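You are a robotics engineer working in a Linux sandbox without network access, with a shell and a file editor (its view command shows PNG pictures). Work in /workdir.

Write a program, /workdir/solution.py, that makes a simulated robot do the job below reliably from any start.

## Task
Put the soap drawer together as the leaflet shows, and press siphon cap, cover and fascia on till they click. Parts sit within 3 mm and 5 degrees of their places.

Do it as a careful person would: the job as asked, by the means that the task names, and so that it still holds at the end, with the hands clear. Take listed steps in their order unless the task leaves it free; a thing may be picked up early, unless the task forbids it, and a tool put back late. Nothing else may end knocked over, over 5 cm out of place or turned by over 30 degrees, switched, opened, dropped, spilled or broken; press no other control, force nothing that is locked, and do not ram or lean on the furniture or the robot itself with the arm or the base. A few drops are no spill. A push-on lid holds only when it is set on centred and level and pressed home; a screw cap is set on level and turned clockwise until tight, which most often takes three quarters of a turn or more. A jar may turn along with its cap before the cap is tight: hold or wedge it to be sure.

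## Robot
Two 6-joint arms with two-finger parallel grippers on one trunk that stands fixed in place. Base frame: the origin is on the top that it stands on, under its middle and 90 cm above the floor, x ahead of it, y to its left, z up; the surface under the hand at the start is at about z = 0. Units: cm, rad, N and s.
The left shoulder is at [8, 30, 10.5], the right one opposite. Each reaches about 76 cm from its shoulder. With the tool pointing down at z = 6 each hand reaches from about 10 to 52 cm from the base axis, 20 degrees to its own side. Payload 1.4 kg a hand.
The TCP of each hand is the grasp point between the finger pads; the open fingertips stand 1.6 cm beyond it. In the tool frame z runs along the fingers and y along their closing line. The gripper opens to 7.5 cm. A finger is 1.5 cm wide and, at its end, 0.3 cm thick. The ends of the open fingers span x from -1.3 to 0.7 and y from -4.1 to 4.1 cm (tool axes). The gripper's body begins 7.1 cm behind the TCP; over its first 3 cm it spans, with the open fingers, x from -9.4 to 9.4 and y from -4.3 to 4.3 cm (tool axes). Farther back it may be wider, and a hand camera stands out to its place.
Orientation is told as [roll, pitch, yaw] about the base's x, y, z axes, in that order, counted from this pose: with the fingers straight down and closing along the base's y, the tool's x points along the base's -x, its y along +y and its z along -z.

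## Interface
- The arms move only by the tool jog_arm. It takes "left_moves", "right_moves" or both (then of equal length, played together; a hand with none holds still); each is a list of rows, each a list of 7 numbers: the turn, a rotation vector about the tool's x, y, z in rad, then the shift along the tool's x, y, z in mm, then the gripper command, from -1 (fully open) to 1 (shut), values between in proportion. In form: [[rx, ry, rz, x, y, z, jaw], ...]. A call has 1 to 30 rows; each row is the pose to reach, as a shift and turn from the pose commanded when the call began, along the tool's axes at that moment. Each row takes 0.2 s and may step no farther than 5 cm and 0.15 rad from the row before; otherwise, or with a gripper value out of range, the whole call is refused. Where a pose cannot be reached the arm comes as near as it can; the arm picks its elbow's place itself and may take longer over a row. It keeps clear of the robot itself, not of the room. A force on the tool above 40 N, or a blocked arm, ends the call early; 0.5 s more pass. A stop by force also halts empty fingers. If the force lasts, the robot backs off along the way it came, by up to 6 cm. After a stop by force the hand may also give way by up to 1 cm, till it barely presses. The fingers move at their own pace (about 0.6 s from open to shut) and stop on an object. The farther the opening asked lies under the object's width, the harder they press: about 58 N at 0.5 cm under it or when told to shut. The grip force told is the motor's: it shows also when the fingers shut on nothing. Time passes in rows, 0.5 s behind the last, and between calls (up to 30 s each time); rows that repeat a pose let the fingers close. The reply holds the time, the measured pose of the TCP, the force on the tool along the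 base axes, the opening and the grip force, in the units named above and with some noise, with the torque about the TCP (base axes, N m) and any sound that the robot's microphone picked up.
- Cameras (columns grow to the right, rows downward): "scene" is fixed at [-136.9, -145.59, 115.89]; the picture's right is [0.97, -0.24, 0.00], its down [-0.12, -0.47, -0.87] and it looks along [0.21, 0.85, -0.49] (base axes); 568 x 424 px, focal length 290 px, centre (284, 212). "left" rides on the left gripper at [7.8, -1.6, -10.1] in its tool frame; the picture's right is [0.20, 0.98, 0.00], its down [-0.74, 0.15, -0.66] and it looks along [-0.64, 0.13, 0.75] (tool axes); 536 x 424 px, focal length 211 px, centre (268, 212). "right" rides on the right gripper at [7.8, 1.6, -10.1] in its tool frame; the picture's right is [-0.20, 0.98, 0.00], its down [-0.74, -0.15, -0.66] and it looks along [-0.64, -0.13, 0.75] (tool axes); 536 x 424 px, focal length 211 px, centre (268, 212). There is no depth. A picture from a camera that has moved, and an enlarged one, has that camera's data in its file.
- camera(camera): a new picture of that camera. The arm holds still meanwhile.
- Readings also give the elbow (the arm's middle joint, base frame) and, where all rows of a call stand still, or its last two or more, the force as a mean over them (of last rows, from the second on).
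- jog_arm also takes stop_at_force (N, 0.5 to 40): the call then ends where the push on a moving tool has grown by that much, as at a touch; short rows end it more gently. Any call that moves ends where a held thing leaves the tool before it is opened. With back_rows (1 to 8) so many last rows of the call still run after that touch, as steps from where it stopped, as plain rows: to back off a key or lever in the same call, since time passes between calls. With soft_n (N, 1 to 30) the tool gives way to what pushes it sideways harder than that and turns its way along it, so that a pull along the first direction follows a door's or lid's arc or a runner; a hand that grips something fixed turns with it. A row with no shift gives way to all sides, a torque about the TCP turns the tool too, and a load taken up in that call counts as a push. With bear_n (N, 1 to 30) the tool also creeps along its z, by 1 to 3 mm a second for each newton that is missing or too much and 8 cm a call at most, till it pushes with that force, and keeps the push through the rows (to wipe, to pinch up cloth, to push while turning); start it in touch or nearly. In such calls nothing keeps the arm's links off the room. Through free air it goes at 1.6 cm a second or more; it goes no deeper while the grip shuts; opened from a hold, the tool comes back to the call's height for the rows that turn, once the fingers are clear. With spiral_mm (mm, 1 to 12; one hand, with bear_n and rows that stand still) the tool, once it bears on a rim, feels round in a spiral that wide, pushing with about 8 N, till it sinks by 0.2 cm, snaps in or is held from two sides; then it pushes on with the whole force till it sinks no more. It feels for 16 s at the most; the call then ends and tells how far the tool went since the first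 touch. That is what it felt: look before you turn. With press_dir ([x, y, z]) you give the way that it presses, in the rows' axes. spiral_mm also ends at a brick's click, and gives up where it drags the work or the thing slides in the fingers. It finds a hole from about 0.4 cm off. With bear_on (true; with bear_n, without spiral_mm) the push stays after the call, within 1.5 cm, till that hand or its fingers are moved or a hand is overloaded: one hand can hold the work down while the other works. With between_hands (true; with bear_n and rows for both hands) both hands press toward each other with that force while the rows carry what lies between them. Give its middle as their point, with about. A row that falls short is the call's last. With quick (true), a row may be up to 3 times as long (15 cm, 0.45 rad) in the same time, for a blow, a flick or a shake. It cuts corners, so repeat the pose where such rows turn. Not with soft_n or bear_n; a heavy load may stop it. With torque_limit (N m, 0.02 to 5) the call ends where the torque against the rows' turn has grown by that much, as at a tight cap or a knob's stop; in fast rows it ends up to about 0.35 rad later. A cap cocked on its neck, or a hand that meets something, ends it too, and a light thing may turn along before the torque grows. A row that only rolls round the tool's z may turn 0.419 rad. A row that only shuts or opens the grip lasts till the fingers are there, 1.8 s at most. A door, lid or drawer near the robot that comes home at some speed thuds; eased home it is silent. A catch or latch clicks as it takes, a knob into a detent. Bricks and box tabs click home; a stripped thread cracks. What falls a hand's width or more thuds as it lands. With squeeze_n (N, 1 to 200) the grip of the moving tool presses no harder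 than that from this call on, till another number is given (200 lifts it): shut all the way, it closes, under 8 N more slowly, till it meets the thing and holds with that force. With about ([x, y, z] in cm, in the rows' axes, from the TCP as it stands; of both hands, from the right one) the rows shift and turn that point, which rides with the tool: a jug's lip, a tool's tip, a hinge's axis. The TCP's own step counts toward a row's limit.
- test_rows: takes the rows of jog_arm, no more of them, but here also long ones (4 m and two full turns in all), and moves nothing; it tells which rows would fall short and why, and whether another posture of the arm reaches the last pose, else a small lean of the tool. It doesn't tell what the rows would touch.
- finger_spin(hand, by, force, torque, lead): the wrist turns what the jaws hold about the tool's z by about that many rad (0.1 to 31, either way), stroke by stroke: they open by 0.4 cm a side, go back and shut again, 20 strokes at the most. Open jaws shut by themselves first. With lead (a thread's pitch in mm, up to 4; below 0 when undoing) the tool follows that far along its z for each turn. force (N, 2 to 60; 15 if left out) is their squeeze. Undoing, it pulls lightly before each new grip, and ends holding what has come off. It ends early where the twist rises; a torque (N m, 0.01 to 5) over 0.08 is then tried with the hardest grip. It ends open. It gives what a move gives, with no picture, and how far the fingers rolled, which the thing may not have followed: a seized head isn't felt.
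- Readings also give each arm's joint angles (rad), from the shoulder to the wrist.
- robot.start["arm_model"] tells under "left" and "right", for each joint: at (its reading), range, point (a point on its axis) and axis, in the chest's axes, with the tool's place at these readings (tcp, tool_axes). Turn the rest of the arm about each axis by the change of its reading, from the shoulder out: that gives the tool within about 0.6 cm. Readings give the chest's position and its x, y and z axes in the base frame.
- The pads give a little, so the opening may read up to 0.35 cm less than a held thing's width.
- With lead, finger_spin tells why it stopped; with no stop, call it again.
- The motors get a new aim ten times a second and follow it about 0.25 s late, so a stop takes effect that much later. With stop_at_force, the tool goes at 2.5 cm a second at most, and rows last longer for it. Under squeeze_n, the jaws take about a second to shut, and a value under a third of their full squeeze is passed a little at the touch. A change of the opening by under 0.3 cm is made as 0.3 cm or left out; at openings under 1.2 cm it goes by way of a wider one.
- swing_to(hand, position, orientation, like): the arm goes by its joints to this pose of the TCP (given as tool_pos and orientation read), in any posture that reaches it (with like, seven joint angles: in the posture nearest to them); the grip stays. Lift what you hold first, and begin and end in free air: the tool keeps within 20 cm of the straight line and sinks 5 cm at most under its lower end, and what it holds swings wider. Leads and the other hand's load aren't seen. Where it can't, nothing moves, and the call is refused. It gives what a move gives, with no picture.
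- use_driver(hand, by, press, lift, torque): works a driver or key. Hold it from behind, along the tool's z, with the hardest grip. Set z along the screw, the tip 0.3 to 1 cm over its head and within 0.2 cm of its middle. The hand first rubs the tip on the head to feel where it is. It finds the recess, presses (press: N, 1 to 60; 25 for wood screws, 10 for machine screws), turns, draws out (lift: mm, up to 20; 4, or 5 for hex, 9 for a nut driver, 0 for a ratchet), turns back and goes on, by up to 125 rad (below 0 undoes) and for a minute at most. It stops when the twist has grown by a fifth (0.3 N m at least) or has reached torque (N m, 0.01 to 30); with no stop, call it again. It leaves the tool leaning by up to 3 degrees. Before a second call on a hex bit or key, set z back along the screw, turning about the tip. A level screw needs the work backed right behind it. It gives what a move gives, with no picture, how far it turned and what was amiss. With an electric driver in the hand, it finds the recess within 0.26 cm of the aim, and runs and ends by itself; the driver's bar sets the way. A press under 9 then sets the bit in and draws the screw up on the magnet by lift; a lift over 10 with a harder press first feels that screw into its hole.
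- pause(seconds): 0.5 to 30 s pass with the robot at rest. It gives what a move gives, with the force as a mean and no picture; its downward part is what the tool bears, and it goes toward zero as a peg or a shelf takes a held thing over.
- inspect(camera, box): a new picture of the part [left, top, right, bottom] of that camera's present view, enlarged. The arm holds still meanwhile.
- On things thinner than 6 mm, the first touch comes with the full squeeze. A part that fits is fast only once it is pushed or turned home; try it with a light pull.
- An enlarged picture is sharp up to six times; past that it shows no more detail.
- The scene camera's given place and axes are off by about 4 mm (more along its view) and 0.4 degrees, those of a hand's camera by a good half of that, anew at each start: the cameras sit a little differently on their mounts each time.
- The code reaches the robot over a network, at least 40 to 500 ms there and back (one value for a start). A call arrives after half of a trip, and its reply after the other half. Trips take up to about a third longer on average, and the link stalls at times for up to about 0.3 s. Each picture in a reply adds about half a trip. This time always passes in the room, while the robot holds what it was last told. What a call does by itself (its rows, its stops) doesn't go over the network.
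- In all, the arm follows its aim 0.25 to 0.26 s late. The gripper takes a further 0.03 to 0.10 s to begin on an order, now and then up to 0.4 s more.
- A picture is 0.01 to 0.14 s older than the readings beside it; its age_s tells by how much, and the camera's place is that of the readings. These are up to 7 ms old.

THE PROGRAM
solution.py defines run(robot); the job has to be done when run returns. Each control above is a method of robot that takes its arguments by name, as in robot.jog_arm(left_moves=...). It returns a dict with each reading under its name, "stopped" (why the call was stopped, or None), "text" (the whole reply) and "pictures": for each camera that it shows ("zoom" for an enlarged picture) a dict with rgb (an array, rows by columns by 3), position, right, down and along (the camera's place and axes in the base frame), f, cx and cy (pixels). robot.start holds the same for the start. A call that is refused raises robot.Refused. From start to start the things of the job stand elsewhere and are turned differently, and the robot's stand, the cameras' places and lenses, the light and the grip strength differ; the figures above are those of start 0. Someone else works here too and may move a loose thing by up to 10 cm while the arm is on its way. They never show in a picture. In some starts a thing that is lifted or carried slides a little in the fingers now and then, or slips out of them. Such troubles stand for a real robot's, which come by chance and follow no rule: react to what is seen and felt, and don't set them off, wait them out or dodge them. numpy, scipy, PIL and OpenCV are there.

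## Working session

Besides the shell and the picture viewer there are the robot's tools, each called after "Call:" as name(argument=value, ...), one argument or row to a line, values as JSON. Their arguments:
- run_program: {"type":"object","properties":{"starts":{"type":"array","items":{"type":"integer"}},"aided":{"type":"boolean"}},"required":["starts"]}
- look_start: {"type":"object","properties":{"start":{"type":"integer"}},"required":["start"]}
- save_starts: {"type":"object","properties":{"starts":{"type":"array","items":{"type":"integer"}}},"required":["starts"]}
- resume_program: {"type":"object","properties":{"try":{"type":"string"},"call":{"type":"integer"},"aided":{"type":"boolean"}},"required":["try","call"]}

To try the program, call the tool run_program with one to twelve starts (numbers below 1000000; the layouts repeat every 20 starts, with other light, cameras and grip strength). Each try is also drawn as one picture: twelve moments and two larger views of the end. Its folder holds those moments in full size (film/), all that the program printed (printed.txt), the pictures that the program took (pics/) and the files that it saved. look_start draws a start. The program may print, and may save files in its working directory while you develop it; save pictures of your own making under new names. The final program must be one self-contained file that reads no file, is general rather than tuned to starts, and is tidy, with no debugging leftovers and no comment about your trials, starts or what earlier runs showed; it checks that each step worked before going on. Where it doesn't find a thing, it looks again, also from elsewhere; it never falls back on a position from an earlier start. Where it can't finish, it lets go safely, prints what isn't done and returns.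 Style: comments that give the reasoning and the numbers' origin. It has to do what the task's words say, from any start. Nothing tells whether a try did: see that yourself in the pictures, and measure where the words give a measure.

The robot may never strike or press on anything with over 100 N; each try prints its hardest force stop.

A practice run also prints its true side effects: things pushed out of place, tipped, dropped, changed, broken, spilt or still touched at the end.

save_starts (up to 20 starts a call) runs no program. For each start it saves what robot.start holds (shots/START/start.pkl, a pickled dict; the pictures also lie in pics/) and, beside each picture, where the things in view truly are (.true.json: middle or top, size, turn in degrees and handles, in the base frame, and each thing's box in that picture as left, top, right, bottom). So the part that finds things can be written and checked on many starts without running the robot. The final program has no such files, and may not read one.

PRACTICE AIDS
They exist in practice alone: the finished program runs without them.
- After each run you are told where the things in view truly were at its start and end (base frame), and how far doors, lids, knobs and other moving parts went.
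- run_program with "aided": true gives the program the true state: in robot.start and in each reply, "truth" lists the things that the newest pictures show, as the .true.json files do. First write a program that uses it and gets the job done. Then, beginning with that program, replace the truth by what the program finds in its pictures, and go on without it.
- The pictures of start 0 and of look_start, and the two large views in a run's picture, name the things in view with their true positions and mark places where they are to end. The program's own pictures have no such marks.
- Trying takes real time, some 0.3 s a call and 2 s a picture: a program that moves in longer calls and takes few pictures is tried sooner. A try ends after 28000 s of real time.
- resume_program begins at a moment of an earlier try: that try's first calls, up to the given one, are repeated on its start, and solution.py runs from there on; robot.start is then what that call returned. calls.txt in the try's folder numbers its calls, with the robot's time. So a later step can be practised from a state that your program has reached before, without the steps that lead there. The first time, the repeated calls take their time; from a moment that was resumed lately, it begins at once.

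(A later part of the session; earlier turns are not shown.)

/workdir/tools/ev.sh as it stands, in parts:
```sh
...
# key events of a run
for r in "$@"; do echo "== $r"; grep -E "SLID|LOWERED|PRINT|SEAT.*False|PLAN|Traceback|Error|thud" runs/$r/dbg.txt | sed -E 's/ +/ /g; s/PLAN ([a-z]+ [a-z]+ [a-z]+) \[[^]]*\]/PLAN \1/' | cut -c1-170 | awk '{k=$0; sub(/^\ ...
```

Call:
run_program(
  starts=[34,37,38,36,41,42,44,45,46,47,48,50],
  aided=true,
)

```text
start 34: the program ran to its end; ended at 431 s after 364 calls; force stops 0; side effects: none; picture: runs/020_start34/film.png
truly, at the start (base frame, cm): soap drawer tub middle [30.9, 16.3, 4.1], turned -90.0 degrees; liquid gate middle [27.2, 36.3, 4.3], turned -90.0 degrees; bleach insert middle [32.9, -14.7, 4.2], turned -90.0 degrees; siphon cap middle [37.2, 33.2, 2.9], turned -90.0 degrees; softener cover middle [30.9, -22.2, 2.2], turned -90.0 degrees; drawer fascia middle [33.3, 47.8, 4.6], turned -90.0 degrees; green project board middle [31.1, 16.3, 1.1], turned -90.0 degrees; steamer switch middle [55.0, -30.7, 5.6], turned to -0.0 degrees (shut 0.0, open 50.0); garment steamer middle [52.2, -40.4, 11.8], turned -90.0 degrees; steamer lid middle [55.0, -36.7, 15.5], turned to -0.0 degrees (shut 0.0, open 95.0); iron heat dial middle [62.5, 33.5, 7.9], turned to 0.0 degrees (shut 0.0, open 270.0); leaflet middle [58.6, -8.3, 13.7], turned -91.0 degrees; iron middle [62.5, 35.0, 7.6], turned -90.0 degrees; lint roller middle [27.0, -40.0, 2.6], turned -85.0 degrees; steam button middle [55.0, -45.2, 15.2], slid to -0.0 (shut 0.0, open 0.3); starch spray bottle middle [48.9, 66.0, 11.6], turned -170.0 degrees
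truly, at the end (base frame, cm): soap drawer tub middle [30.7, 16.4, 4.1], turned -90.0 degrees; liquid gate middle [35.9, 20.7, 5.6], turned -90.0 degrees; bleach insert middle [25.7, 11.3, 5.5], turned -90.0 degrees; softener cover middle [27.9, 15.7, 8.0], turned -90.0 degrees; drawer fascia middle [20.7, 16.4, 5.9], turned -90.0 degrees; lint roller middle [27.0, -40.0, 2.6], turned -85.0 degrees; garment steamer middle [52.2, -40.4, 11.8], turned -90.0 degrees; green project board middle [31.1, 16.3, 1.1], turned -90.0 degrees; steamer switch middle [55.0, -30.7, 5.6], turned to -0.0 degrees (shut 0.0, open 50.0); leaflet middle [58.6, -8.3, 13.7], turned -91.0 degrees; kitchen scale middle [33.0, -66.0, 0.9], turned -90.0 degrees
truly, parts that move: steamer switch turns from 0 (shut) to 50 (open) degrees: -0 at the start, -0 to -0 on the way, -0 at the end; steamer lid turns from 0 (shut) to 95 (open) degrees: -0 at the start, -0 to -0 on the way, -0 at the end; iron heat dial turns from 0 (shut) to 270 (open) degrees: 0 at the start, 0 to 0 on the way, 0 at the end; steam button slides from 0 (shut) to 3 (open) mm: -0 at the start, -0 to -0 on the way, -0 at the end; stain remover trigger turns from 0 (shut) to 20 (open) degrees: -0 at the start, -0 to -0 on the way, -0 at the end
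[94] Mishap: the softener cover is not where it was.
[364] The drawer is together; cap, cover and fascia have clicked.
{'slid': 1, 'lower': 6, 'stage': 2}

start 37: the program ran to its end; ended at 435 s after 366 calls; force stops 0; side effects: none; picture: runs/020_start37/film.png
truly, at the start (base frame, cm): soap drawer tub middle [32.0, 16.2, 4.1], turned -90.0 degrees; liquid gate middle [28.3, 36.2, 4.3], turned -90.0 degrees; bleach insert middle [34.1, -14.8, 4.2], turned -90.0 degrees; siphon cap middle [38.3, 33.2, 2.9], turned -90.0 degrees; softener cover middle [32.0, -22.3, 2.2], turned -90.0 degrees; drawer fascia middle [34.4, 47.7, 4.6], turned -90.0 degrees; green project board middle [32.2, 16.2, 1.1], turned -90.0 degrees; steamer switch middle [55.0, -30.7, 5.6], turned to -0.0 degrees (shut 0.0, open 50.0); garment steamer middle [52.2, -40.4, 11.8], turned -90.0 degrees; steamer lid middle [55.0, -36.7, 15.5], turned to -0.0 degrees (shut 0.0, open 95.0); iron heat dial middle [62.5, 33.5, 7.9], turned to 0.0 degrees (shut 0.0, open 270.0); leaflet middle [59.0, -7.8, 13.7], turned -90.0 degrees; iron middle [62.5, 35.0, 7.6], turned -90.0 degrees; lint roller middle [27.0, -40.0, 2.6], turned -85.0 degrees; steam button middle [55.0, -45.2, 15.2], slid to -0.0 (shut 0.0, open 0.3); garment steamer cord middle [68.1, -43.5, 3.8]
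truly, at the end (base frame, cm): soap drawer tub middle [36.8, 21.8, 4.1], turned -86.0 degrees; liquid gate middle [41.6, 26.5, 5.6], turned -85.0 degrees; bleach insert middle [32.2, 16.3, 5.5], turned -86.0 degrees; softener cover middle [34.0, 20.9, 8.0], turned -86.0 degrees; drawer fascia middle [26.8, 21.0, 5.9], turned -86.0 degrees; lint roller middle [27.0, -40.0, 2.6], turned -85.0 degrees; clothes brush middle [31.0, 66.0, 1.8], turned -176.0 degrees; garment steamer middle [52.2, -40.4, 11.8], turned -90.0 degrees; steamer lid middle [55.0, -36.7, 15.5], turned to -0.0 degrees (shut 0.0, open 95.0); steamer switch middle [55.0, -30.7, 5.6], turned to -0.0 degrees (shut 0.0, open 50.0); starch spray bottle middle [48.9, 66.0, 11.6], turned -170.0 degrees; green project board middle [32.2, 16.2, 1.1], turned -90.0 degrees; leaflet middle [59.0, -7.8, 13.7], turned -90.0 degrees; kitchen scale middle [33.0, -66.0, 0.9], turned -90.0 degrees; iron middle [62.5, 35.0, 7.6], turned -90.0 degrees; stain remover spray bottle middle [64.9, 66.0, 11.6], turned -160.0 degrees
truly, parts that move: steamer switch turns from 0 (shut) to 50 (open) degrees: -0 at the start, -0 to -0 on the way, -0 at the end; steamer lid turns from 0 (shut) to 95 (open) degrees: -0 at the start, -0 to -0 on the way, -0 at the end; iron heat dial turns from 0 (shut) to 270 (open) degrees: 0 at the start, 0 to 0 on the way, 0 at the end; steam button slides from 0 (shut) to 3 (open) mm: -0 at the start, -0 to -0 on the way, -0 at the end; stain remover trigger turns from 0 (shut) to 20 (open) degrees: -0 at the start, -0 to -0 on the way, -0 at the end; starch trigger turns from 0 (shut) to 20 (open) degrees: -0 at the start, -0 to -0 on the way, -0 at the end
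[225] Mishap: the liquid gate is not seen in its place.
[366] The drawer is together; cap, cover and fascia have clicked.
{'slid': 3, 'lower': 5, 'stage': 2}

start 38: the program ran to its end; ended at 461 s after 355 calls; force stops 0; side effects: none; picture: runs/020_start38/film.png
truly, at the start (base frame, cm): soap drawer tub middle [34.3, 16.0, 4.1], turned -90.0 degrees; liquid gate middle [30.5, 36.0, 4.3], turned -90.0 degrees; bleach insert middle [36.5, -15.0, 4.2], turned -90.0 degrees; siphon cap middle [40.5, 33.0, 2.9], turned -90.0 degrees; softener cover middle [34.5, -22.5, 2.2], turned -90.0 degrees; drawer fascia middle [36.5, 47.5, 4.6], turned -90.0 degrees; green project board middle [34.5, 16.0, 1.1], turned -90.0 degrees; steamer switch middle [55.0, -30.7, 5.6], turned to -0.0 degrees (shut 0.0, open 50.0); garment steamer middle [52.2, -40.4, 11.8], turned -90.0 degrees; steamer lid middle [55.0, -36.7, 15.5], turned to -0.0 degrees (shut 0.0, open 95.0); iron heat dial middle [62.5, 33.5, 7.9], turned to 0.0 degrees (shut 0.0, open 270.0); leaflet middle [59.0, -7.8, 13.7], turned -90.0 degrees; iron middle [62.5, 35.0, 7.6], turned -90.0 degrees; lint roller middle [27.0, -40.0, 2.6], turned -85.0 degrees; steam button middle [55.0, -45.2, 15.2], slid to -0.0 (shut 0.0, open 0.3); garment steamer cord middle [68.1, -43.5, 3.8]
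truly, at the end (base frame, cm): soap drawer tub middle [34.3, 16.0, 4.1], turned -90.0 degrees; liquid gate middle [39.6, 20.4, 5.6], turned -90.0 degrees; bleach insert middle [29.4, 10.9, 5.5], turned -90.0 degrees; softener cover middle [31.5, 15.3, 8.0], turned -90.0 degrees; drawer fascia middle [24.3, 16.0, 5.9], turned -90.0 degrees; lint roller middle [27.0, -40.0, 2.6], turned -85.0 degrees; clothes brush middle [31.0, 66.0, 1.8], turned -176.0 degrees; garment steamer middle [52.2, -40.4, 11.8], turned -90.0 degrees; steamer lid middle [55.0, -36.7, 15.5], turned to -0.0 degrees (shut 0.0, open 95.0); steamer switch middle [55.0, -30.7, 5.6], turned to -0.0 degrees (shut 0.0, open 50.0); green project board middle [34.5, 16.0, 1.1], turned -90.0 degrees; starch spray bottle middle [48.9, 66.0, 11.6], turned -170.0 degrees; leaflet middle [59.0, -7.8, 13.7], turned -90.0 degrees; kitchen scale middle [33.0, -66.0, 0.9], turned -90.0 degrees; iron middle [62.5, 35.0, 7.6], turned -90.0 degrees
truly, parts that move: steamer switch turns from 0 (shut) to 50 (open) degrees: -0 at the start, -0 to -0 on the way, -0 at the end; steamer lid turns from 0 (shut) to 95 (open) degrees: -0 at the start, -0 to -0 on the way, -0 at the end; iron heat dial turns from 0 (shut) to 270 (open) degrees: 0 at the start, 0 to 0 on the way, 0 at the end; steam button slides from 0 (shut) to 3 (open) mm: -0 at the start, -0 to -0 on the way, -0 at the end; stain remover trigger turns from 0 (shut) to 20 (open) degrees: -0 at the start, -0 to -0 on the way, -0 at the end; starch trigger turns from 0 (shut) to 20 (open) degrees: -0 at the start, -0 to -0 on the way, -0 at the end
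[107] Mishap: the softener cover is not where it was.
[355] The drawer is together; cap, cover and fascia have clicked.
{'slid': 0, 'lower': 5, 'stage': 2}

start 36: the program ran to its end; ended at 564 s after 359 calls; force stops 0; side effects: none; picture: runs/020_start36/film.png
truly, at the start (base frame, cm): soap drawer tub middle [33.0, 11.8, 4.1], turned -91.0 degrees; liquid gate middle [29.7, 31.9, 4.3], turned -91.0 degrees; bleach insert middle [34.4, -19.3, 4.2], turned -91.0 degrees; siphon cap middle [39.6, 28.6, 2.9], turned -91.0 degrees; softener cover middle [32.2, -26.7, 2.2], turned -91.0 degrees; drawer fascia middle [35.9, 43.2, 4.6], turned -91.0 degrees; steamer switch middle [55.0, -35.7, 5.6], turned to -0.0 degrees (shut 0.0, open 50.0); garment steamer middle [52.2, -45.4, 11.8], turned -90.0 degrees; steamer lid middle [55.0, -41.7, 15.5], turned to -0.0 degrees (shut 0.0, open 95.0); green project board middle [33.2, 11.8, 1.1], turned -91.0 degrees; iron heat dial middle [62.5, 28.5, 7.9], turned to 0.0 degrees (shut 0.0, open 270.0); iron middle [62.5, 30.0, 7.6], turned -90.0 degrees; lint roller middle [27.0, -45.0, 2.6], turned -85.0 degrees; leaflet middle [59.0, -12.8, 13.7], turned -90.0 degrees; steam button middle [55.0, -50.2, 15.2], slid to -0.0 (shut 0.0, open 0.3); starch spray bottle middle [48.9, 61.0, 11.6], turned -170.0 degrees
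truly, at the end (base frame, cm): soap drawer tub middle [33.0, 11.8, 4.1], turned -91.0 degrees; liquid gate middle [38.3, 16.0, 5.6], turned -92.0 degrees; bleach insert middle [28.0, 6.8, 5.5], turned -91.0 degrees; softener cover middle [30.2, 11.1, 8.0], turned -92.0 degrees; drawer fascia middle [23.0, 12.0, 5.9], turned -92.0 degrees; lint roller middle [27.0, -45.0, 2.6], turned -85.0 degrees; clothes brush middle [31.0, 61.0, 1.8], turned -176.0 degrees; garment steamer middle [52.2, -45.4, 11.8], turned -90.0 degrees; steamer switch middle [55.0, -35.7, 5.6], turned to -0.0 degrees (shut 0.0, open 50.0); steamer lid middle [55.0, -41.7, 15.5], turned to -0.0 degrees (shut 0.0, open 95.0); green project board middle [33.2, 11.8, 1.1], turned -91.0 degrees; starch spray bottle middle [48.9, 61.0, 11.6], turned -170.0 degrees; leaflet middle [59.0, -12.8, 13.7], turned -90.0 degrees; iron middle [62.5, 30.0, 7.6], turned -90.0 degrees; kitchen scale middle [33.0, -71.0, 0.9], turned -90.0 degrees
truly, parts that move: steamer switch turns from 0 (shut) to 50 (open) degrees: -0 at the start, -0 to -0 on the way, -0 at the end; steamer lid turns from 0 (shut) to 95 (open) degrees: -0 at the start, -0 to -0 on the way, -0 at the end; iron heat dial turns from 0 (shut) to 270 (open) degrees: 0 at the start, 0 to 0 on the way, 0 at the end; steam button slides from 0 (shut) to 3 (open) mm: -0 at the start, -0 to -0 on the way, -0 at the end; stain remover trigger turns from 0 (shut) to 20 (open) degrees: -0 at the start, -0 to -0 on the way, -0 at the end; starch trigger turns from 0 (shut) to 20 (open) degrees: -0 at the start, -0 to -0 on the way, -0 at the end
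[359] The drawer is together; cap, cover and fascia have clicked.
{'slid': 0, 'lower': 5, 'stage': 2}

start 41: the program ran to its end; ended at 475 s after 378 calls; force stops 0; side effects: none; picture: runs/020_start41/film.png
truly, at the start (base frame, cm): soap drawer tub middle [31.4, 16.7, 4.1], turned -92.0 degrees; liquid gate middle [28.5, 36.9, 4.3], turned -92.0 degrees; bleach insert middle [32.3, -14.4, 4.2], turned -92.0 degrees; siphon cap middle [38.4, 33.4, 2.9], turned -92.0 degrees; softener cover middle [30.0, -21.8, 2.2], turned -92.0 degrees; drawer fascia middle [35.0, 48.1, 4.6], turned -92.0 degrees; green project board middle [31.6, 16.7, 1.1], turned -92.0 degrees; steamer switch middle [55.0, -30.7, 5.6], turned to -0.0 degrees (shut 0.0, open 50.0); garment steamer middle [52.2, -40.4, 11.8], turned -90.0 degrees; steamer lid middle [55.0, -36.7, 15.5], turned to -0.0 degrees (shut 0.0, open 95.0); iron heat dial middle [62.5, 33.5, 7.9], turned to 0.0 degrees (shut 0.0, open 270.0); leaflet middle [59.0, -7.8, 13.7], turned -90.0 degrees; iron middle [62.5, 35.0, 7.6], turned -90.0 degrees; lint roller middle [27.0, -40.0, 2.6], turned -85.0 degrees; steam button middle [55.0, -45.2, 15.2], slid to -0.0 (shut 0.0, open 0.3); garment steamer cord middle [68.1, -43.5, 3.8]
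truly, at the end (base frame, cm): soap drawer tub middle [31.5, 16.7, 4.1], turned -92.0 degrees; liquid gate middle [36.8, 21.0, 5.6], turned -92.0 degrees; bleach insert middle [26.5, 11.8, 5.5], turned -92.0 degrees; softener cover middle [28.7, 16.2, 8.0], turned -93.0 degrees; drawer fascia middle [21.5, 17.2, 5.9], turned -92.0 degrees; lint roller middle [27.0, -40.0, 2.6], turned -85.0 degrees; clothes brush middle [31.0, 66.0, 1.8], turned -176.0 degrees; garment steamer middle [52.2, -40.4, 11.8], turned -90.0 degrees; steamer lid middle [55.0, -36.7, 15.5], turned to -0.0 degrees (shut 0.0, open 95.0); steamer switch middle [55.0, -30.7, 5.6], turned to -0.0 degrees (shut 0.0, open 50.0); green project board middle [31.7, 16.7, 1.1], turned -92.0 degrees; kitchen scale middle [33.0, -66.0, 0.9], turned -90.0 degrees; leaflet middle [59.0, -7.8, 13.7], turned -90.0 degrees; iron middle [62.5, 35.0, 7.6], turned -90.0 degrees
truly, parts that move: steamer switch turns from 0 (shut) to 50 (open) degrees: -0 at the start, -0 to -0 on the way, -0 at the end; steamer lid turns from 0 (shut) to 95 (open) degrees: -0 at the start, -0 to -0 on the way, -0 at the end; iron heat dial turns from 0 (shut) to 270 (open) degrees: 0 at the start, 0 to 0 on the way, 0 at the end; steam button slides from 0 (shut) to 3 (open) mm: -0 at the start, -0 to -0 on the way, -0 at the end; stain remover trigger turns from 0 (shut) to 20 (open) degrees: -0 at the start, -0 to -0 on the way, -0 at the end; starch trigger turns from 0 (shut) to 20 (open) degrees: -0 at the start, -0 to -0 on the way, -0 at the end
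[114] Mishap: the softener cover is not where it was.
[313] Mishap: the drawer fascia is not where it was.
[378] The drawer is together; cap, cover and fascia have clicked.
{'slid': 0, 'lower': 5, 'stage': 2}

start 42: the program ran to its end; ended at 442 s after 353 calls; force stops 0; side effects: none; picture: runs/020_start42/film.png
truly, at the start (base frame, cm): soap drawer tub middle [34.3, 16.0, 4.1], turned -90.0 degrees; liquid gate middle [30.5, 36.0, 4.3], turned -90.0 degrees; bleach insert middle [36.5, -15.0, 4.2], turned -90.0 degrees; siphon cap middle [40.5, 33.0, 2.9], turned -90.0 degrees; softener cover middle [34.5, -22.5, 2.2], turned -90.0 degrees; drawer fascia middle [36.5, 47.5, 4.6], turned -90.0 degrees; green project board middle [34.5, 16.0, 1.1], turned -90.0 degrees; steamer switch middle [55.0, -30.7, 5.6], turned to -0.0 degrees (shut 0.0, open 50.0); garment steamer middle [52.2, -40.4, 11.8], turned -90.0 degrees; steamer lid middle [55.0, -36.7, 15.5], turned to -0.0 degrees (shut 0.0, open 95.0); iron heat dial middle [62.5, 33.5, 7.9], turned to 0.0 degrees (shut 0.0, open 270.0); leaflet middle [59.0, -7.8, 13.7], turned -90.0 degrees; iron middle [62.5, 35.0, 7.6], turned -90.0 degrees; lint roller middle [27.0, -40.0, 2.6], turned -85.0 degrees; steam button middle [55.0, -45.2, 15.2], slid to -0.0 (shut 0.0, open 0.3); starch spray bottle middle [48.9, 66.0, 11.6], turned -170.0 degrees
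truly, at the end (base frame, cm): soap drawer tub middle [34.3, 16.0, 4.1], turned -90.0 degrees; liquid gate middle [39.5, 20.4, 5.6], turned -90.0 degrees; bleach insert middle [29.5, 10.9, 5.5], turned -90.0 degrees; softener cover middle [31.5, 15.3, 8.0], turned -90.0 degrees; drawer fascia middle [24.3, 16.0, 5.9], turned -90.0 degrees; lint roller middle [27.0, -40.0, 2.6], turned -85.0 degrees; clothes brush middle [31.0, 66.0, 1.8], turned -176.0 degrees; garment steamer middle [52.2, -40.4, 11.8], turned -90.0 degrees; steamer lid middle [55.0, -36.7, 15.5], turned to -0.0 degrees (shut 0.0, open 95.0); green project board middle [34.5, 16.0, 1.1], turned -90.0 degrees; starch spray bottle middle [48.9, 66.0, 11.6], turned -170.0 degrees; leaflet middle [59.0, -7.8, 13.7], turned -90.0 degrees; kitchen scale middle [33.0, -66.0, 0.9], turned -90.0 degrees; iron middle [62.5, 35.0, 7.6], turned -90.0 degrees
truly, parts that move: steamer switch turns from 0 (shut) to 50 (open) degrees: -0 at the start, -0 to -0 on the way, -0 at the end; steamer lid turns from 0 (shut) to 95 (open) degrees: -0 at the start, -0 to -0 on the way, -0 at the end; iron heat dial turns from 0 (shut) to 270 (open) degrees: 0 at the start, 0 to 0 on the way, 0 at the end; steam button slides from 0 (shut) to 3 (open) mm: -0 at the start, -0 to -0 on the way, -0 at the end; stain remover trigger turns from 0 (shut) to 20 (open) degrees: -0 at the start, -0 to -0 on the way, -0 at the end; starch trigger turns from 0 (shut) to 20 (open) degrees: -0 at the start, -0 to -0 on the way, -0 at the end
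[353] The drawer is together; cap, cover and fascia have clicked.
{'slid': 1, 'lower': 5, 'stage': 2}

start 44: the program ran to its end; ended at 389 s after 351 calls; force stops 0; side effects: none; picture: runs/020_start44/film.png
truly, at the start (base frame, cm): soap drawer tub middle [34.3, 16.0, 4.1], turned -90.0 degrees; liquid gate middle [30.5, 36.0, 4.3], turned -90.0 degrees; bleach insert middle [36.5, -15.0, 4.2], turned -90.0 degrees; siphon cap middle [40.5, 33.0, 2.9], turned -90.0 degrees; softener cover middle [34.5, -22.5, 2.2], turned -90.0 degrees; drawer fascia middle [36.5, 47.5, 4.6], turned -90.0 degrees; green project board middle [34.5, 16.0, 1.1], turned -90.0 degrees; steamer switch middle [55.0, -30.7, 5.6], turned to -0.0 degrees (shut 0.0, open 50.0); garment steamer middle [52.2, -40.4, 11.8], turned -90.0 degrees; steamer lid middle [55.0, -36.7, 15.5], turned to -0.0 degrees (shut 0.0, open 95.0); iron heat dial middle [62.5, 33.5, 7.9], turned to 0.0 degrees (shut 0.0, open 270.0); leaflet middle [59.0, -7.8, 13.7], turned -90.0 degrees; iron middle [62.5, 35.0, 7.6], turned -90.0 degrees; lint roller middle [27.0, -40.0, 2.6], turned -85.0 degrees; steam button middle [55.0, -45.2, 15.2], slid to -0.0 (shut 0.0, open 0.3); garment steamer cord middle [68.1, -43.5, 3.8]
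truly, at the end (base frame, cm): soap drawer tub middle [34.4, 16.0, 4.1], turned -90.0 degrees; liquid gate middle [39.5, 20.3, 5.6], turned -90.0 degrees; bleach insert middle [29.5, 10.9, 5.5], turned -90.0 degrees; softener cover middle [31.6, 15.3, 8.0], turned -90.0 degrees; drawer fascia middle [24.3, 16.0, 5.9], turned -90.0 degrees; lint roller middle [27.0, -40.0, 2.6], turned -85.0 degrees; clothes brush middle [31.0, 66.0, 1.8], turned -176.0 degrees; garment steamer middle [52.2, -40.4, 11.8], turned -90.0 degrees; steamer lid middle [55.0, -36.7, 15.5], turned to -0.0 degrees (shut 0.0, open 95.0); steamer switch middle [55.0, -30.7, 5.6], turned to -0.0 degrees (shut 0.0, open 50.0); green project board middle [34.5, 16.0, 1.1], turned -90.0 degrees; starch spray bottle middle [48.9, 66.0, 11.6], turned -170.0 degrees; kitchen scale middle [33.0, -66.0, 0.9], turned -90.0 degrees; leaflet middle [59.0, -7.8, 13.7], turned -90.0 degrees; iron middle [62.5, 35.0, 7.6], turned -90.0 degrees
truly, parts that move: steamer switch turns from 0 (shut) to 50 (open) degrees: -0 at the start, -0 to -0 on the way, -0 at the end; steamer lid turns from 0 (shut) to 95 (open) degrees: -0 at the start, -0 to -0 on the way, -0 at the end; iron heat dial turns from 0 (shut) to 270 (open) degrees: 0 at the start, 0 to 0 on the way, 0 at the end; steam button slides from 0 (shut) to 3 (open) mm: -0 at the start, -0 to -0 on the way, -0 at the end; stain remover trigger turns from 0 (shut) to 20 (open) degrees: -0 at the start, -0 to -0 on the way, -0 at the end; starch trigger turns from 0 (shut) to 20 (open) degrees: -0 at the start, -0 to -0 on the way, -0 at the end
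[351] The drawer is together; cap, cover and fascia have clicked.
{'slid': 1, 'lower': 5, 'stage': 2}

start 45: the program ran to its end; ended at 414 s after 376 calls; force stops 0; side effects: none; picture: runs/020_start45/film.png
truly, at the start (base frame, cm): soap drawer tub middle [33.4, 17.1, 4.1], turned -90.0 degrees; liquid gate middle [29.7, 37.1, 4.3], turned -90.0 degrees; bleach insert middle [35.4, -14.0, 4.2], turned -90.0 degrees; siphon cap middle [39.7, 34.0, 2.9], turned -90.0 degrees; softener cover middle [33.4, -21.4, 2.2], turned -90.0 degrees; drawer fascia middle [35.7, 48.5, 4.6], turned -90.0 degrees; green project board middle [33.6, 17.1, 1.1], turned -90.0 degrees; steamer switch middle [55.0, -30.7, 5.6], turned to -0.0 degrees (shut 0.0, open 50.0); garment steamer middle [52.2, -40.4, 11.8], turned -90.0 degrees; steamer lid middle [55.0, -36.7, 15.5], turned to -0.0 degrees (shut 0.0, open 95.0); iron heat dial middle [62.5, 33.5, 7.9], turned to 0.0 degrees (shut 0.0, open 270.0); leaflet middle [59.0, -7.8, 13.7], turned -90.0 degrees; iron middle [62.5, 35.0, 7.6], turned -90.0 degrees; lint roller middle [27.0, -40.0, 2.6], turned -85.0 degrees; garment steamer cord middle [68.1, -43.5, 3.8]; starch spray bottle middle [48.9, 66.0, 11.6], turned -170.0 degrees
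truly, at the end (base frame, cm): soap drawer tub middle [33.4, 17.1, 4.1], turned -90.0 degrees; liquid gate middle [38.6, 21.5, 5.6], turned -90.0 degrees; bleach insert middle [28.4, 12.0, 5.5], turned -90.0 degrees; softener cover middle [30.6, 16.4, 8.0], turned -90.0 degrees; drawer fascia middle [23.4, 17.1, 5.9], turned -90.0 degrees; lint roller middle [27.0, -40.0, 2.6], turned -85.0 degrees; clothes brush middle [31.0, 66.0, 1.8], turned -176.0 degrees; garment steamer middle [52.2, -40.4, 11.8], turned -90.0 degrees; steamer lid middle [55.0, -36.7, 15.5], turned to -0.0 degrees (shut 0.0, open 95.0); steamer switch middle [55.0, -30.7, 5.6], turned to -0.0 degrees (shut 0.0, open 50.0); green project board middle [33.6, 17.1, 1.1], turned -90.0 degrees; starch spray bottle middle [48.9, 66.0, 11.6], turned -170.0 degrees; leaflet middle [59.0, -7.8, 13.7], turned -90.0 degrees; iron middle [62.5, 35.0, 7.6], turned -90.0 degrees; kitchen scale middle [33.0, -66.0, 0.9], turned -90.0 degrees
truly, parts that move: steamer switch turns from 0 (shut) to 50 (open) degrees: -0 at the start, -0 to -0 on the way, -0 at the end; steamer lid turns from 0 (shut) to 95 (open) degrees: -0 at the start, -0 to -0 on the way, -0 at the end; iron heat dial turns from 0 (shut) to 270 (open) degrees: 0 at the start, 0 to 0 on the way, 0 at the end; stain remover trigger turns from 0 (shut) to 20 (open) degrees: -0 at the start, -0 to -0 on the way, -0 at the end; steam button slides from 0 (shut) to 3 (open) mm: -0 at the start, -0 to -0 on the way, -0 at the end; starch trigger turns from 0 (shut) to 20 (open) degrees: -0 at the start, -0 to -0 on the way, -0 at the end
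[376] The drawer is together; cap, cover and fascia have clicked.
{'slid': 1, 'lower': 5, 'stage': 2}

start 46: the program ran to its end; ended at 488 s after 360 calls; force stops 0; side effects: none; picture: runs/020_start46/film.png
truly, at the start (base frame, cm): soap drawer tub middle [33.1, 16.5, 4.1], turned -91.0 degrees; liquid gate middle [29.8, 36.6, 4.3], turned -91.0 degrees; bleach insert middle [34.5, -14.5, 4.2], turned -91.0 degrees; siphon cap middle [39.7, 33.4, 2.9], turned -91.0 degrees; softener cover middle [32.3, -22.0, 2.2], turned -91.0 degrees; drawer fascia middle [36.0, 48.0, 4.6], turned -91.0 degrees; green project board middle [33.3, 16.5, 1.1], turned -91.0 degrees; steamer switch middle [55.0, -30.7, 5.6], turned to -0.0 degrees (shut 0.0, open 50.0); garment steamer middle [52.2, -40.4, 11.8], turned -90.0 degrees; steamer lid middle [55.0, -36.7, 15.5], turned to -0.0 degrees (shut 0.0, open 95.0); iron heat dial middle [62.5, 33.5, 7.9], turned to 0.0 degrees (shut 0.0, open 270.0); leaflet middle [59.0, -7.8, 13.7], turned -90.0 degrees; iron middle [62.5, 35.0, 7.6], turned -90.0 degrees; lint roller middle [27.0, -40.0, 2.6], turned -85.0 degrees; steam button middle [55.0, -45.2, 15.2], slid to -0.0 (shut 0.0, open 0.3); garment steamer cord middle [68.1, -43.5, 3.8]
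truly, at the end (base frame, cm): soap drawer tub middle [32.9, 16.6, 4.1], turned -92.0 degrees; liquid gate middle [38.2, 20.9, 5.6], turned -91.0 degrees; bleach insert middle [28.0, 11.6, 5.5], turned -92.0 degrees; softener cover middle [30.1, 16.0, 8.0], turned -91.0 degrees; drawer fascia middle [22.9, 16.9, 5.9], turned -92.0 degrees; lint roller middle [27.0, -40.0, 2.6], turned -85.0 degrees; clothes brush middle [31.0, 66.0, 1.8], turned -176.0 degrees; garment steamer middle [52.2, -40.4, 11.8], turned -90.0 degrees; steamer lid middle [55.0, -36.7, 15.5], turned to -0.0 degrees (shut 0.0, open 95.0); steamer switch middle [55.0, -30.7, 5.6], turned to -0.0 degrees (shut 0.0, open 50.0); green project board middle [33.3, 16.5, 1.1], turned -91.0 degrees; starch spray bottle middle [48.9, 66.0, 11.6], turned -170.0 degrees; leaflet middle [59.0, -7.8, 13.7], turned -90.0 degrees; kitchen scale middle [33.0, -66.0, 0.9], turned -90.0 degrees; iron middle [62.5, 35.0, 7.6], turned -90.0 degrees
truly, parts that move: steamer switch turns from 0 (shut) to 50 (open) degrees: -0 at the start, -0 to -0 on the way, -0 at the end; steamer lid turns from 0 (shut) to 95 (open) degrees: -0 at the start, -0 to -0 on the way, -0 at the end; iron heat dial turns from 0 (shut) to 270 (open) degrees: 0 at the start, 0 to 0 on the way, 0 at the end; steam button slides from 0 (shut) to 3 (open) mm: -0 at the start, -0 to -0 on the way, -0 at the end; stain remover trigger turns from 0 (shut) to 20 (open) degrees: -0 at the start, -0 to -0 on the way, -0 at the end; starch trigger turns from 0 (shut) to 20 (open) degrees: -0 at the start, -0 to -0 on the way, -0 at the end
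[95] Mishap: the softener cover is not where it was.
[360] The drawer is together; cap, cover and fascia have clicked.
{'slid': 1, 'lower': 5, 'stage': 2}

start 47: the program ran to its end; ended at 456 s after 372 calls; force stops 0; side effects: none; picture: runs/020_start47/film.png
truly, at the start (base frame, cm): soap drawer tub middle [34.3, 16.0, 4.1], turned -90.0 degrees; liquid gate middle [30.5, 36.0, 4.3], turned -90.0 degrees; bleach insert middle [36.5, -15.0, 4.2], turned -90.0 degrees; siphon cap middle [40.5, 33.0, 2.9], turned -90.0 degrees; softener cover middle [34.5, -22.5, 2.2], turned -90.0 degrees; drawer fascia middle [36.5, 47.5, 4.6], turned -90.0 degrees; green project board middle [34.5, 16.0, 1.1], turned -90.0 degrees; steamer switch middle [55.0, -30.7, 5.6], turned to -0.0 degrees (shut 0.0, open 50.0); garment steamer middle [52.2, -40.4, 11.8], turned -90.0 degrees; steamer lid middle [55.0, -36.7, 15.5], turned to -0.0 degrees (shut 0.0, open 95.0); iron heat dial middle [62.5, 33.5, 7.9], turned to 0.0 degrees (shut 0.0, open 270.0); leaflet middle [59.0, -7.8, 13.7], turned -90.0 degrees; iron middle [62.5, 35.0, 7.6], turned -90.0 degrees; lint roller middle [27.0, -40.0, 2.6], turned -85.0 degrees; steam button middle [55.0, -45.2, 15.2], slid to -0.0 (shut 0.0, open 0.3); garment steamer cord middle [68.1, -43.5, 3.8]
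truly, at the end (base frame, cm): soap drawer tub middle [34.4, 16.0, 4.1], turned -90.0 degrees; liquid gate middle [39.5, 20.5, 5.6], turned -90.0 degrees; bleach insert middle [29.4, 10.9, 5.5], turned -90.0 degrees; softener cover middle [31.6, 15.3, 8.0], turned -90.0 degrees; drawer fascia middle [24.3, 16.0, 5.9], turned -90.0 degrees; lint roller middle [27.0, -40.0, 2.6], turned -85.0 degrees; clothes brush middle [31.0, 66.0, 1.8], turned -176.0 degrees; garment steamer middle [52.2, -40.4, 11.8], turned -90.0 degrees; steamer lid middle [55.0, -36.7, 15.5], turned to -0.0 degrees (shut 0.0, open 95.0); steamer switch middle [55.0, -30.7, 5.6], turned to -0.0 degrees (shut 0.0, open 50.0); green project board middle [34.5, 16.0, 1.1], turned -90.0 degrees; starch spray bottle middle [48.9, 66.0, 11.6], turned -170.0 degrees; kitchen scale middle [33.0, -66.0, 0.9], turned -90.0 degrees; leaflet middle [59.0, -7.8, 13.7], turned -90.0 degrees; iron middle [62.5, 35.0, 7.6], turned -90.0 degrees
truly, parts that move: steamer switch turns from 0 (shut) to 50 (open) degrees: -0 at the start, -0 to -0 on the way, -0 at the end; steamer lid turns from 0 (shut) to 95 (open) degrees: -0 at the start, -0 to -0 on the way, -0 at the end; iron heat dial turns from 0 (shut) to 270 (open) degrees: 0 at the start, 0 to 0 on the way, 0 at the end; steam button slides from 0 (shut) to 3 (open) mm: -0 at the start, -0 to -0 on the way, -0 at the end; stain remover trigger turns from 0 (shut) to 20 (open) degrees: -0 at the start, -0 to -0 on the way, -0 at the end; starch trigger turns from 0 (shut) to 20 (open) degrees: -0 at the start, -0 to -0 on the way, -0 at the end
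[104] Mishap: the softener cover is not where it was.
[372] The drawer is together; cap, cover and fascia have clicked.
{'slid': 1, 'lower': 5, 'stage': 2}

start 48: the program ran to its end; ended at 439 s after 343 calls; force stops 0; side effects: none; picture: runs/020_start48/film.png
truly, at the start (base frame, cm): soap drawer tub middle [33.3, 16.9, 4.1], turned -90.0 degrees; liquid gate middle [29.6, 36.9, 4.3], turned -90.0 degrees; bleach insert middle [35.2, -14.1, 4.2], turned -90.0 degrees; siphon cap middle [39.6, 33.8, 2.9], turned -90.0 degrees; softener cover middle [33.2, -21.6, 2.2], turned -90.0 degrees; drawer fascia middle [35.7, 48.3, 4.6], turned -90.0 degrees; green project board middle [33.5, 16.9, 1.1], turned -90.0 degrees; steamer switch middle [55.0, -30.7, 5.6], turned to -0.0 degrees (shut 0.0, open 50.0); garment steamer middle [52.2, -40.4, 11.8], turned -90.0 degrees; steamer lid middle [55.0, -36.7, 15.5], turned to -0.0 degrees (shut 0.0, open 95.0); iron heat dial middle [62.5, 33.5, 7.9], turned to 0.0 degrees (shut 0.0, open 270.0); leaflet middle [59.0, -7.8, 13.7], turned -90.0 degrees; iron middle [62.5, 35.0, 7.6], turned -90.0 degrees; lint roller middle [27.0, -40.0, 2.6], turned -85.0 degrees; steam button middle [55.0, -45.2, 15.2], slid to -0.0 (shut 0.0, open 0.3); garment steamer cord middle [68.1, -43.5, 3.8]
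truly, at the end (base frame, cm): soap drawer tub middle [33.3, 16.9, 4.1], turned -90.0 degrees; liquid gate middle [38.6, 21.3, 5.6], turned -90.0 degrees; bleach insert middle [28.4, 11.9, 5.5], turned -90.0 degrees; softener cover middle [30.5, 16.2, 8.0], turned -91.0 degrees; drawer fascia middle [23.3, 17.0, 5.9], turned -91.0 degrees; lint roller middle [27.0, -40.0, 2.6], turned -85.0 degrees; clothes brush middle [31.0, 66.0, 1.8], turned -176.0 degrees; garment steamer middle [52.2, -40.4, 11.8], turned -90.0 degrees; steamer lid middle [55.0, -36.7, 15.5], turned to -0.0 degrees (shut 0.0, open 95.0); steamer switch middle [55.0, -30.7, 5.6], turned to -0.0 degrees (shut 0.0, open 50.0); green project board middle [33.5, 16.9, 1.1], turned -90.0 degrees; starch spray bottle middle [48.9, 66.0, 11.6], turned -170.0 degrees; iron middle [62.5, 35.0, 7.6], turned -90.0 degrees; leaflet middle [59.0, -7.8, 13.7], turned -90.0 degrees; kitchen scale middle [33.0, -66.0, 0.9], turned -90.0 degrees
truly, parts that move: steamer switch turns from 0 (shut) to 50 (open) degrees: -0 at the start, -0 to -0 on the way, -0 at the end; steamer lid turns from 0 (shut) to 95 (open) degrees: -0 at the start, -0 to -0 on the way, -0 at the end; iron heat dial turns from 0 (shut) to 270 (open) degrees: 0 at the start, 0 to 0 on the way, 0 at the end; steam button slides from 0 (shut) to 3 (open) mm: -0 at the start, -0 to -0 on the way, -0 at the end; starch trigger turns from 0 (shut) to 20 (open) degrees: -0 at the start, -0 to -0 on the way, -0 at the end; stain remover trigger turns from 0 (shut) to 20 (open) degrees: -0 at the start, -0 to -0 on the way, -0 at the end
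[343] The drawer is together; cap, cover and fascia have clicked.
{'slid': 2, 'lower': 5, 'stage': 2}

start 50: the program ran to its end; ended at 399 s after 355 calls; force stops 0; side effects: none; picture: runs/020_start50/film.png
truly, at the start (base frame, cm): soap drawer tub middle [34.3, 16.0, 4.1], turned -90.0 degrees; liquid gate middle [30.5, 36.0, 4.3], turned -90.0 degrees; bleach insert middle [36.5, -15.0, 4.2], turned -90.0 degrees; siphon cap middle [40.5, 33.0, 2.9], turned -90.0 degrees; softener cover middle [34.5, -22.5, 2.2], turned -90.0 degrees; drawer fascia middle [36.5, 47.5, 4.6], turned -90.0 degrees; green project board middle [34.5, 16.0, 1.1], turned -90.0 degrees; steamer switch middle [55.0, -30.7, 5.6], turned to -0.0 degrees (shut 0.0, open 50.0); garment steamer middle [52.2, -40.4, 11.8], turned -90.0 degrees; steamer lid middle [55.0, -36.7, 15.5], turned to -0.0 degrees (shut 0.0, open 95.0); iron heat dial middle [62.5, 33.5, 7.9], turned to 0.0 degrees (shut 0.0, open 270.0); leaflet middle [59.0, -7.8, 13.7], turned -90.0 degrees; iron middle [62.5, 35.0, 7.6], turned -90.0 degrees; lint roller middle [27.0, -40.0, 2.6], turned -85.0 degrees; steam button middle [55.0, -45.2, 15.2], slid to -0.0 (shut 0.0, open 0.3); garment steamer cord middle [68.1, -43.5, 3.8]
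truly, at the end (base frame, cm): soap drawer tub middle [34.4, 16.0, 4.1], turned -90.0 degrees; liquid gate middle [39.5, 20.4, 5.6], turned -90.0 degrees; bleach insert middle [29.4, 11.0, 5.5], turned -90.0 degrees; softener cover middle [31.6, 15.3, 8.0], turned -90.0 degrees; drawer fascia middle [24.3, 16.0, 5.9], turned -90.0 degrees; lint roller middle [27.0, -40.0, 2.6], turned -85.0 degrees; clothes brush middle [31.0, 66.0, 1.8], turned -176.0 degrees; garment steamer middle [52.2, -40.4, 11.8], turned -90.0 degrees; steamer lid middle [55.0, -36.7, 15.5], turned to -0.0 degrees (shut 0.0, open 95.0); steamer switch middle [55.0, -30.7, 5.6], turned to -0.0 degrees (shut 0.0, open 50.0); green project board middle [34.5, 16.0, 1.1], turned -90.0 degrees; starch spray bottle middle [48.9, 66.0, 11.6], turned -170.0 degrees; leaflet middle [59.0, -7.8, 13.7], turned -90.0 degrees; iron middle [62.5, 35.0, 7.6], turned -90.0 degrees; kitchen scale middle [33.0, -66.0, 0.9], turned -90.0 degrees
truly, parts that move: steamer switch turns from 0 (shut) to 50 (open) degrees: -0 at the start, -0 to -0 on the way, -0 at the end; steamer lid turns from 0 (shut) to 95 (open) degrees: -0 at the start, -0 to -0 on the way, -0 at the end; iron heat dial turns from 0 (shut) to 270 (open) degrees: 0 at the start, 0 to 0 on the way, 0 at the end; steam button slides from 0 (shut) to 3 (open) mm: -0 at the start, -0 to -0 on the way, -0 at the end; stain remover trigger turns from 0 (shut) to 20 (open) degrees: -0 at the start, -0 to -0 on the way, -0 at the end; starch trigger turns from 0 (shut) to 20 (open) degrees: -0 at the start, -0 to -0 on the way, -0 at the end
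[355] The drawer is together; cap, cover and fascia have clicked.
{'slid': 1, 'lower': 5, 'stage': 2}
```

```bash
cd /workdir && cp -r src /tmp/src_020; grep -H "slipped" runs/0*/dbg.txt | grep PRINT | sed -E 's#runs/##; s#/dbg.txt##' | cut -c1-110; echo; grep -H SLID runs/020_*/dbg.txt | sed -E 's/ +/ /g; s#runs/020_##; s#/dbg.txt##' | cut -c1-150; echo;  sed -E 's/ +/ /g' runs/020_start37/dbg.txt | awk -F'[][]' '$2>=217 && $2<=230' | cut -c1-170; grep -E "LOWERED" runs/020_start34/dbg.txt | tr '\n' ';'
```

```text
017_start26:[121] PRINT Mishap: the softener cover slipped out of the right hand.
017_start3:[109] PRINT Mishap: the softener cover slipped out of the right hand.
017_start7:[289] PRINT Mishap: the drawer fascia slipped out of the left hand.
017_start9:[111] PRINT Mishap: the softener cover slipped out of the right hand.

start34:[262] SLID bleach insert [-0.02 0.16 0.4 -0.01 0.01 0. ] true [25.6, 11.4, 10.5] y0 t2 est [25.51 11.54 10.64]
start37:[210] SLID liquid gate [-0.06 0.13 0.25 -0. -0.01 -0. ] true [41.6, 26.5, 8.2] y5 t1 est [41.01 26.85 8.55]
start37:[311] SLID drawer fascia [-0.18 -0.03 0.13 0. 0.03 -0. ] true [34.3, 47.8, 6.4] y0 t2 est [33.32 47.92 6.45]
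start37:[317] SLID drawer fascia [ 0.23 -0.12 0.38 -0.01 -0.03 0. ] true [26.6, 21.2, 12.5] y4 t2 est [26.13 21.21 12.68]
start42:[311] SLID drawer fascia [-0.01 0.1 -0.1 0.04 -0. 0. ] true [24.3, 16.0, 10.0] y0 t1 est [25.68 15.68 10. ]
start44:[254] SLID bleach insert [-0.03 0.17 0.46 -0. -0.01 0. ] true [30.9, -2.2, 6.3] y-46 t1 est [32.45 -1.78 6.62]
start45:[316] SLID drawer fascia [-0.06 -0.08 -0.9 0.04 0.02 0. ] true [35.5, 48.4, 5.1] y-1 t1 est [34.71 49.12 5.5 ]
start46:[285] SLID bleach insert [-0.08 0.18 0.52 0. -0.01 0. ] true [28.0, 11.7, 6.9] y-2 t1 est [28.27 12.42 7.18]
start47:[324] SLID drawer fascia [-0.02 -0.01 -0.22 0.03 0.01 0.01] true [24.4, 15.8, 10.1] y0 t0 est [25.16 16.07 9.85]
start48:[210] SLID liquid gate [ 0.02 -0.12 -0.22 -0. -0. -0. ] true [38.6, 21.2, 5.6] y0 t0 est [37.83 21.47 5.39]
start48:[274] SLID bleach insert [-0.13 0.3 0.53 -0.01 -0.01 -0. ] true [28.5, 11.9, 6.8] y0 t2 est [27.51 12.35 7.12]
start50:[210] SLID liquid gate [-0. -0.02 0.01 -0.01 -0.02 0. ] true [39.6, 20.4, 5.6] y0 t0 est [39.02 20.53 5.62]

[217] fit tub [216, 217] f=211 slack 0.7 share 0.89 n 610 moved mm [-0.56 0.48 0.13] deg [ 0.12 -0.2 -0.08]
[217] OFF liquid gate mm [0.02 0.91 3.18] deg [0.2 0.31 0.29] F [-2.0, 1.1, 0.1] true [41.6, 26.5, 5.6] y5 t1 [36.7, 21.8, 4.1] y4 t0
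[218] ! jog_arm {'stop_at_force': 8} stopped in row 4 (left hand): the force on the tool changed by as much as was asked; the commanded pose now lies on the row's line, a
[219] fit liquid gate [219] f=617 slack 0.3 share 0.69 n 92 moved mm [ 0.03 0.13 -0.03] deg [ 0.11 -0.04 0.03]
[219] fit liquid gate [219] f=617 slack 0.6 share 0.71 n 85 moved mm [-0.05 -0.27 0.37] deg [-1.19 -0.11 -0.31]
[219] fit liquid gate [219] f=617 slack 0.6 share 0.71 n 84 moved mm [ 0.01 -0.4 2.97] deg [-0.93 -0.09 -0.35]
[219] fit liquid gate [219] f=617 slack 0.6 share 0.20 n 73 moved mm [ 0.2 -1.08 5.1 ] deg [-0.67 0.08 -0.16]
[219] fit liquid gate [219] f=617 slack 0.6 share 0.24 n 71 moved mm [ 0.36 -1.49 7.17] deg [-0.11 0.2 -0.02]
[219] fit liquid gate [219] f=617 slack 0.6 share 0.39 n 73 moved mm [ 0.59 -2.09 8.63] deg [0.23 0.32 0.02]
[219] fit liquid gate [219] f=617 slack 0.6 share 0.69 n 88 moved mm [-0.03 3.38 0.27] deg [-1.03 -0.1 -0.29]
[219] fit liquid gate [219] f=617 slack 0.6 share 0.23 n 69 moved mm [0.22 2.84 1.77] deg [ 0.06 0.09 -0.02]
[219] fit liquid gate [219] f=617 slack 0.6 share 0.39 n 75 moved mm [0.27 2.21 4.51] deg [-0.75 0.12 -0.17]
[219] fit liquid gate [219] f=617 slack 0.6 share 0.18 n 67 moved mm [0.5 1.79 6.15] deg [0.22 0.27 0.03]
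[219] fit liquid gate [219] f=617 slack 0.6 share 0.71 n 48 moved mm [0.9 0.91 7.07] deg [ 0.03 -0.15 -0.16]
[219] fit liquid gate [219] f=617 slack 0.6 share 0.71 n 86 moved mm [-0.07 -3.72 0.55] deg [-1. -0.11 -0.28]
[219] fit liquid gate [219] f=617 slack 0.6 share 0.71 n 84 moved mm [-0.02 -3.93 3.25] deg [-0.97 -0.1 -0.31]
[219] fit liquid gate [219] f=617 slack 0.6 share 0.18 n 71 moved mm [ 0.14 -4.22 5.45] deg [-0.2 0.03 -0.11]
[219] fit liquid gate [219] f=617 slack 0.6 share 0.20 n 69 moved mm [ 0.47 -2.81 6.38] deg [0.11 0.26 0.02]
[219] fit liquid gate [219] f=617 slack 0.6 share 0.24 n 33 moved mm [-0.79 0.15 -1.25] deg [-0.59 0.44 -0.25]
[219] fit liquid gate [219] f=617 slack 0.6 share 0.45 n 76 moved mm [ 0.18 4.21 -1.08] deg [-0.05 0.08 -0.01]
[219] fit liquid gate [219] f=617 slack 0.6 share 0.31 n 75 moved mm [0.29 3.71 1.35] deg [0.12 0.15 0.01]
[219] fit liquid gate [219] f=617 slack 0.6 share 0.39 n 72 moved mm [0.42 5.65 3.51] deg [0.01 0.22 0.01]
[219] fit liquid gate [219] f=617 slack 0.6 share 0.23 n 69 moved mm [0.57 5.12 5.64] deg [0.28 0.33 0.05]
[219] fit liquid gate [219] f=617 slack 0.6 share 0.69 n 46 moved mm [1.11 3.94 5.89] deg [ 0.16 -0.21 -0.16]
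[219] fit liquid gate [219] f=617 slack 0.6 share 0.17 n 74 moved mm [-0.08 -3.47 0.59] deg [-0. -0.18 -0.16]
[219] fit liquid gate [219] f=617 slack 0.6 share 0.07 n 72 moved mm [ 0.06 -4.17 2.73] deg [ 0.12 -0.07 -0.12]
[219] fit liquid gate [219] f=617 slack 0.6 share 0.53 n 73 moved mm [ 0.19 -4.79 5.02] deg [ 0.11 0.02 -0.09]
[219] fit liquid gate [219] f=617 slack 0.6 share 0.19 n 27 moved mm [-0.1 -0.65 0.11] deg [ 0.09 -0.36 0.23]
[219] fit liquid gate [219] f=617 slack 0.6 share 0.13 n 34 moved mm [-0.2 2.39 -2.06] deg [-0.02 -0.46 0.42]
[219] fit liquid gate [219] f=617 slack 0.3 share 0.72 n 88 moved mm [-0. -0.11 0.02] deg [-0.25 -0.02 -0.03]
[220] fit tub [219, 220] f=211 slack 0.7 share 0.90 n 612 moved mm [0.27 0.09 0.27] deg [ 0.04 -0.27 0.1 ]
[220] OFF liquid gate mm [0.13 0.74 3.16] deg [0.08 0.26 0.27] F [2.6, -0.6, 1.5] true [41.6, 26.5, 5.6] y5 t1 [36.7, 21.8, 4.1] y4 t0
[220] LOWERED liquid gate 0.32
[224] fit tub [224] f=304 slack 0.7 share 0.88 n 505 moved mm [-0.5 -0.14 0.55] deg [ 0.17 -0.36 -0.05]
[225] fit liquid gate [225] f=758 slack 0.6 share 0.77 n 129 moved mm [0.34 0.14 1.36] deg [0.35 0.13 0.29]
[225] fit liquid gate [225] f=758 slack 0.6 share 0.73 n 146 moved mm [-0.19 1.06 -0.17] deg [-1.72 -0.27 -0.32]
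[225] fit liquid gate [225] f=758 slack 0.6 share 0.63 n 139 moved mm [-0.41 1.93 -4.18] deg [-1.94 -0.39 -0.23]
[225] SEAT liquid gate False [41.6, 26.5, 5.6] y5 t0 [36.7, 21.8, 4.1] y4 t0
[225] PRINT Mishap: the liquid gate is not seen in its place.
[227] fit tub [227] f=302 slack 0.7 share 0.88 n 484 moved mm [-0.09 0.58 0.99] deg [ 0.11 -0.34 0.12]
[228] fit liquid gate [228] f=758 slack 0.6 share 0.74 n 141 moved mm [ 0.44 -0.29 0.58] deg [0.04 0.16 0.26]
[228] fit liquid gate [228] f=758 slack 0.6 share 0.58 n 157 moved mm [-0.22 0.95 0.36] deg [-2.54 -0.26 -0.15]
[228] fit liquid gate [228] f=758 slack 0.6 share 0.52 n 157 moved mm [-0.45 1.92 -4.01] deg [-2.26 -0.39 -0.05]
[228] SEAT liquid gate True [ 0.03 -0.03 0. 0. 0. 0. ] [41.6, 26.5, 5.6] y5 t0 [36.7, 21.8, 4.1] y4 t0
[228] PLAN bleach insert right [-0. -0.21 6.79 -2.14 2.14 0.16] [32. 4. 0.9 0. 0. 0. ] from [ 33.03 -14.7 0.9 0. 0. -0.01]
[81] LOWERED siphon cap 0.15;[146] LOWERED softener cover 0.18;[205] LOWERED liquid gate 0.11;[269] LOWERED bleach insert 5.11;[302] LOWERED bleach insert 0.23;[349] LOWERED drawer fascia 1.63;
```

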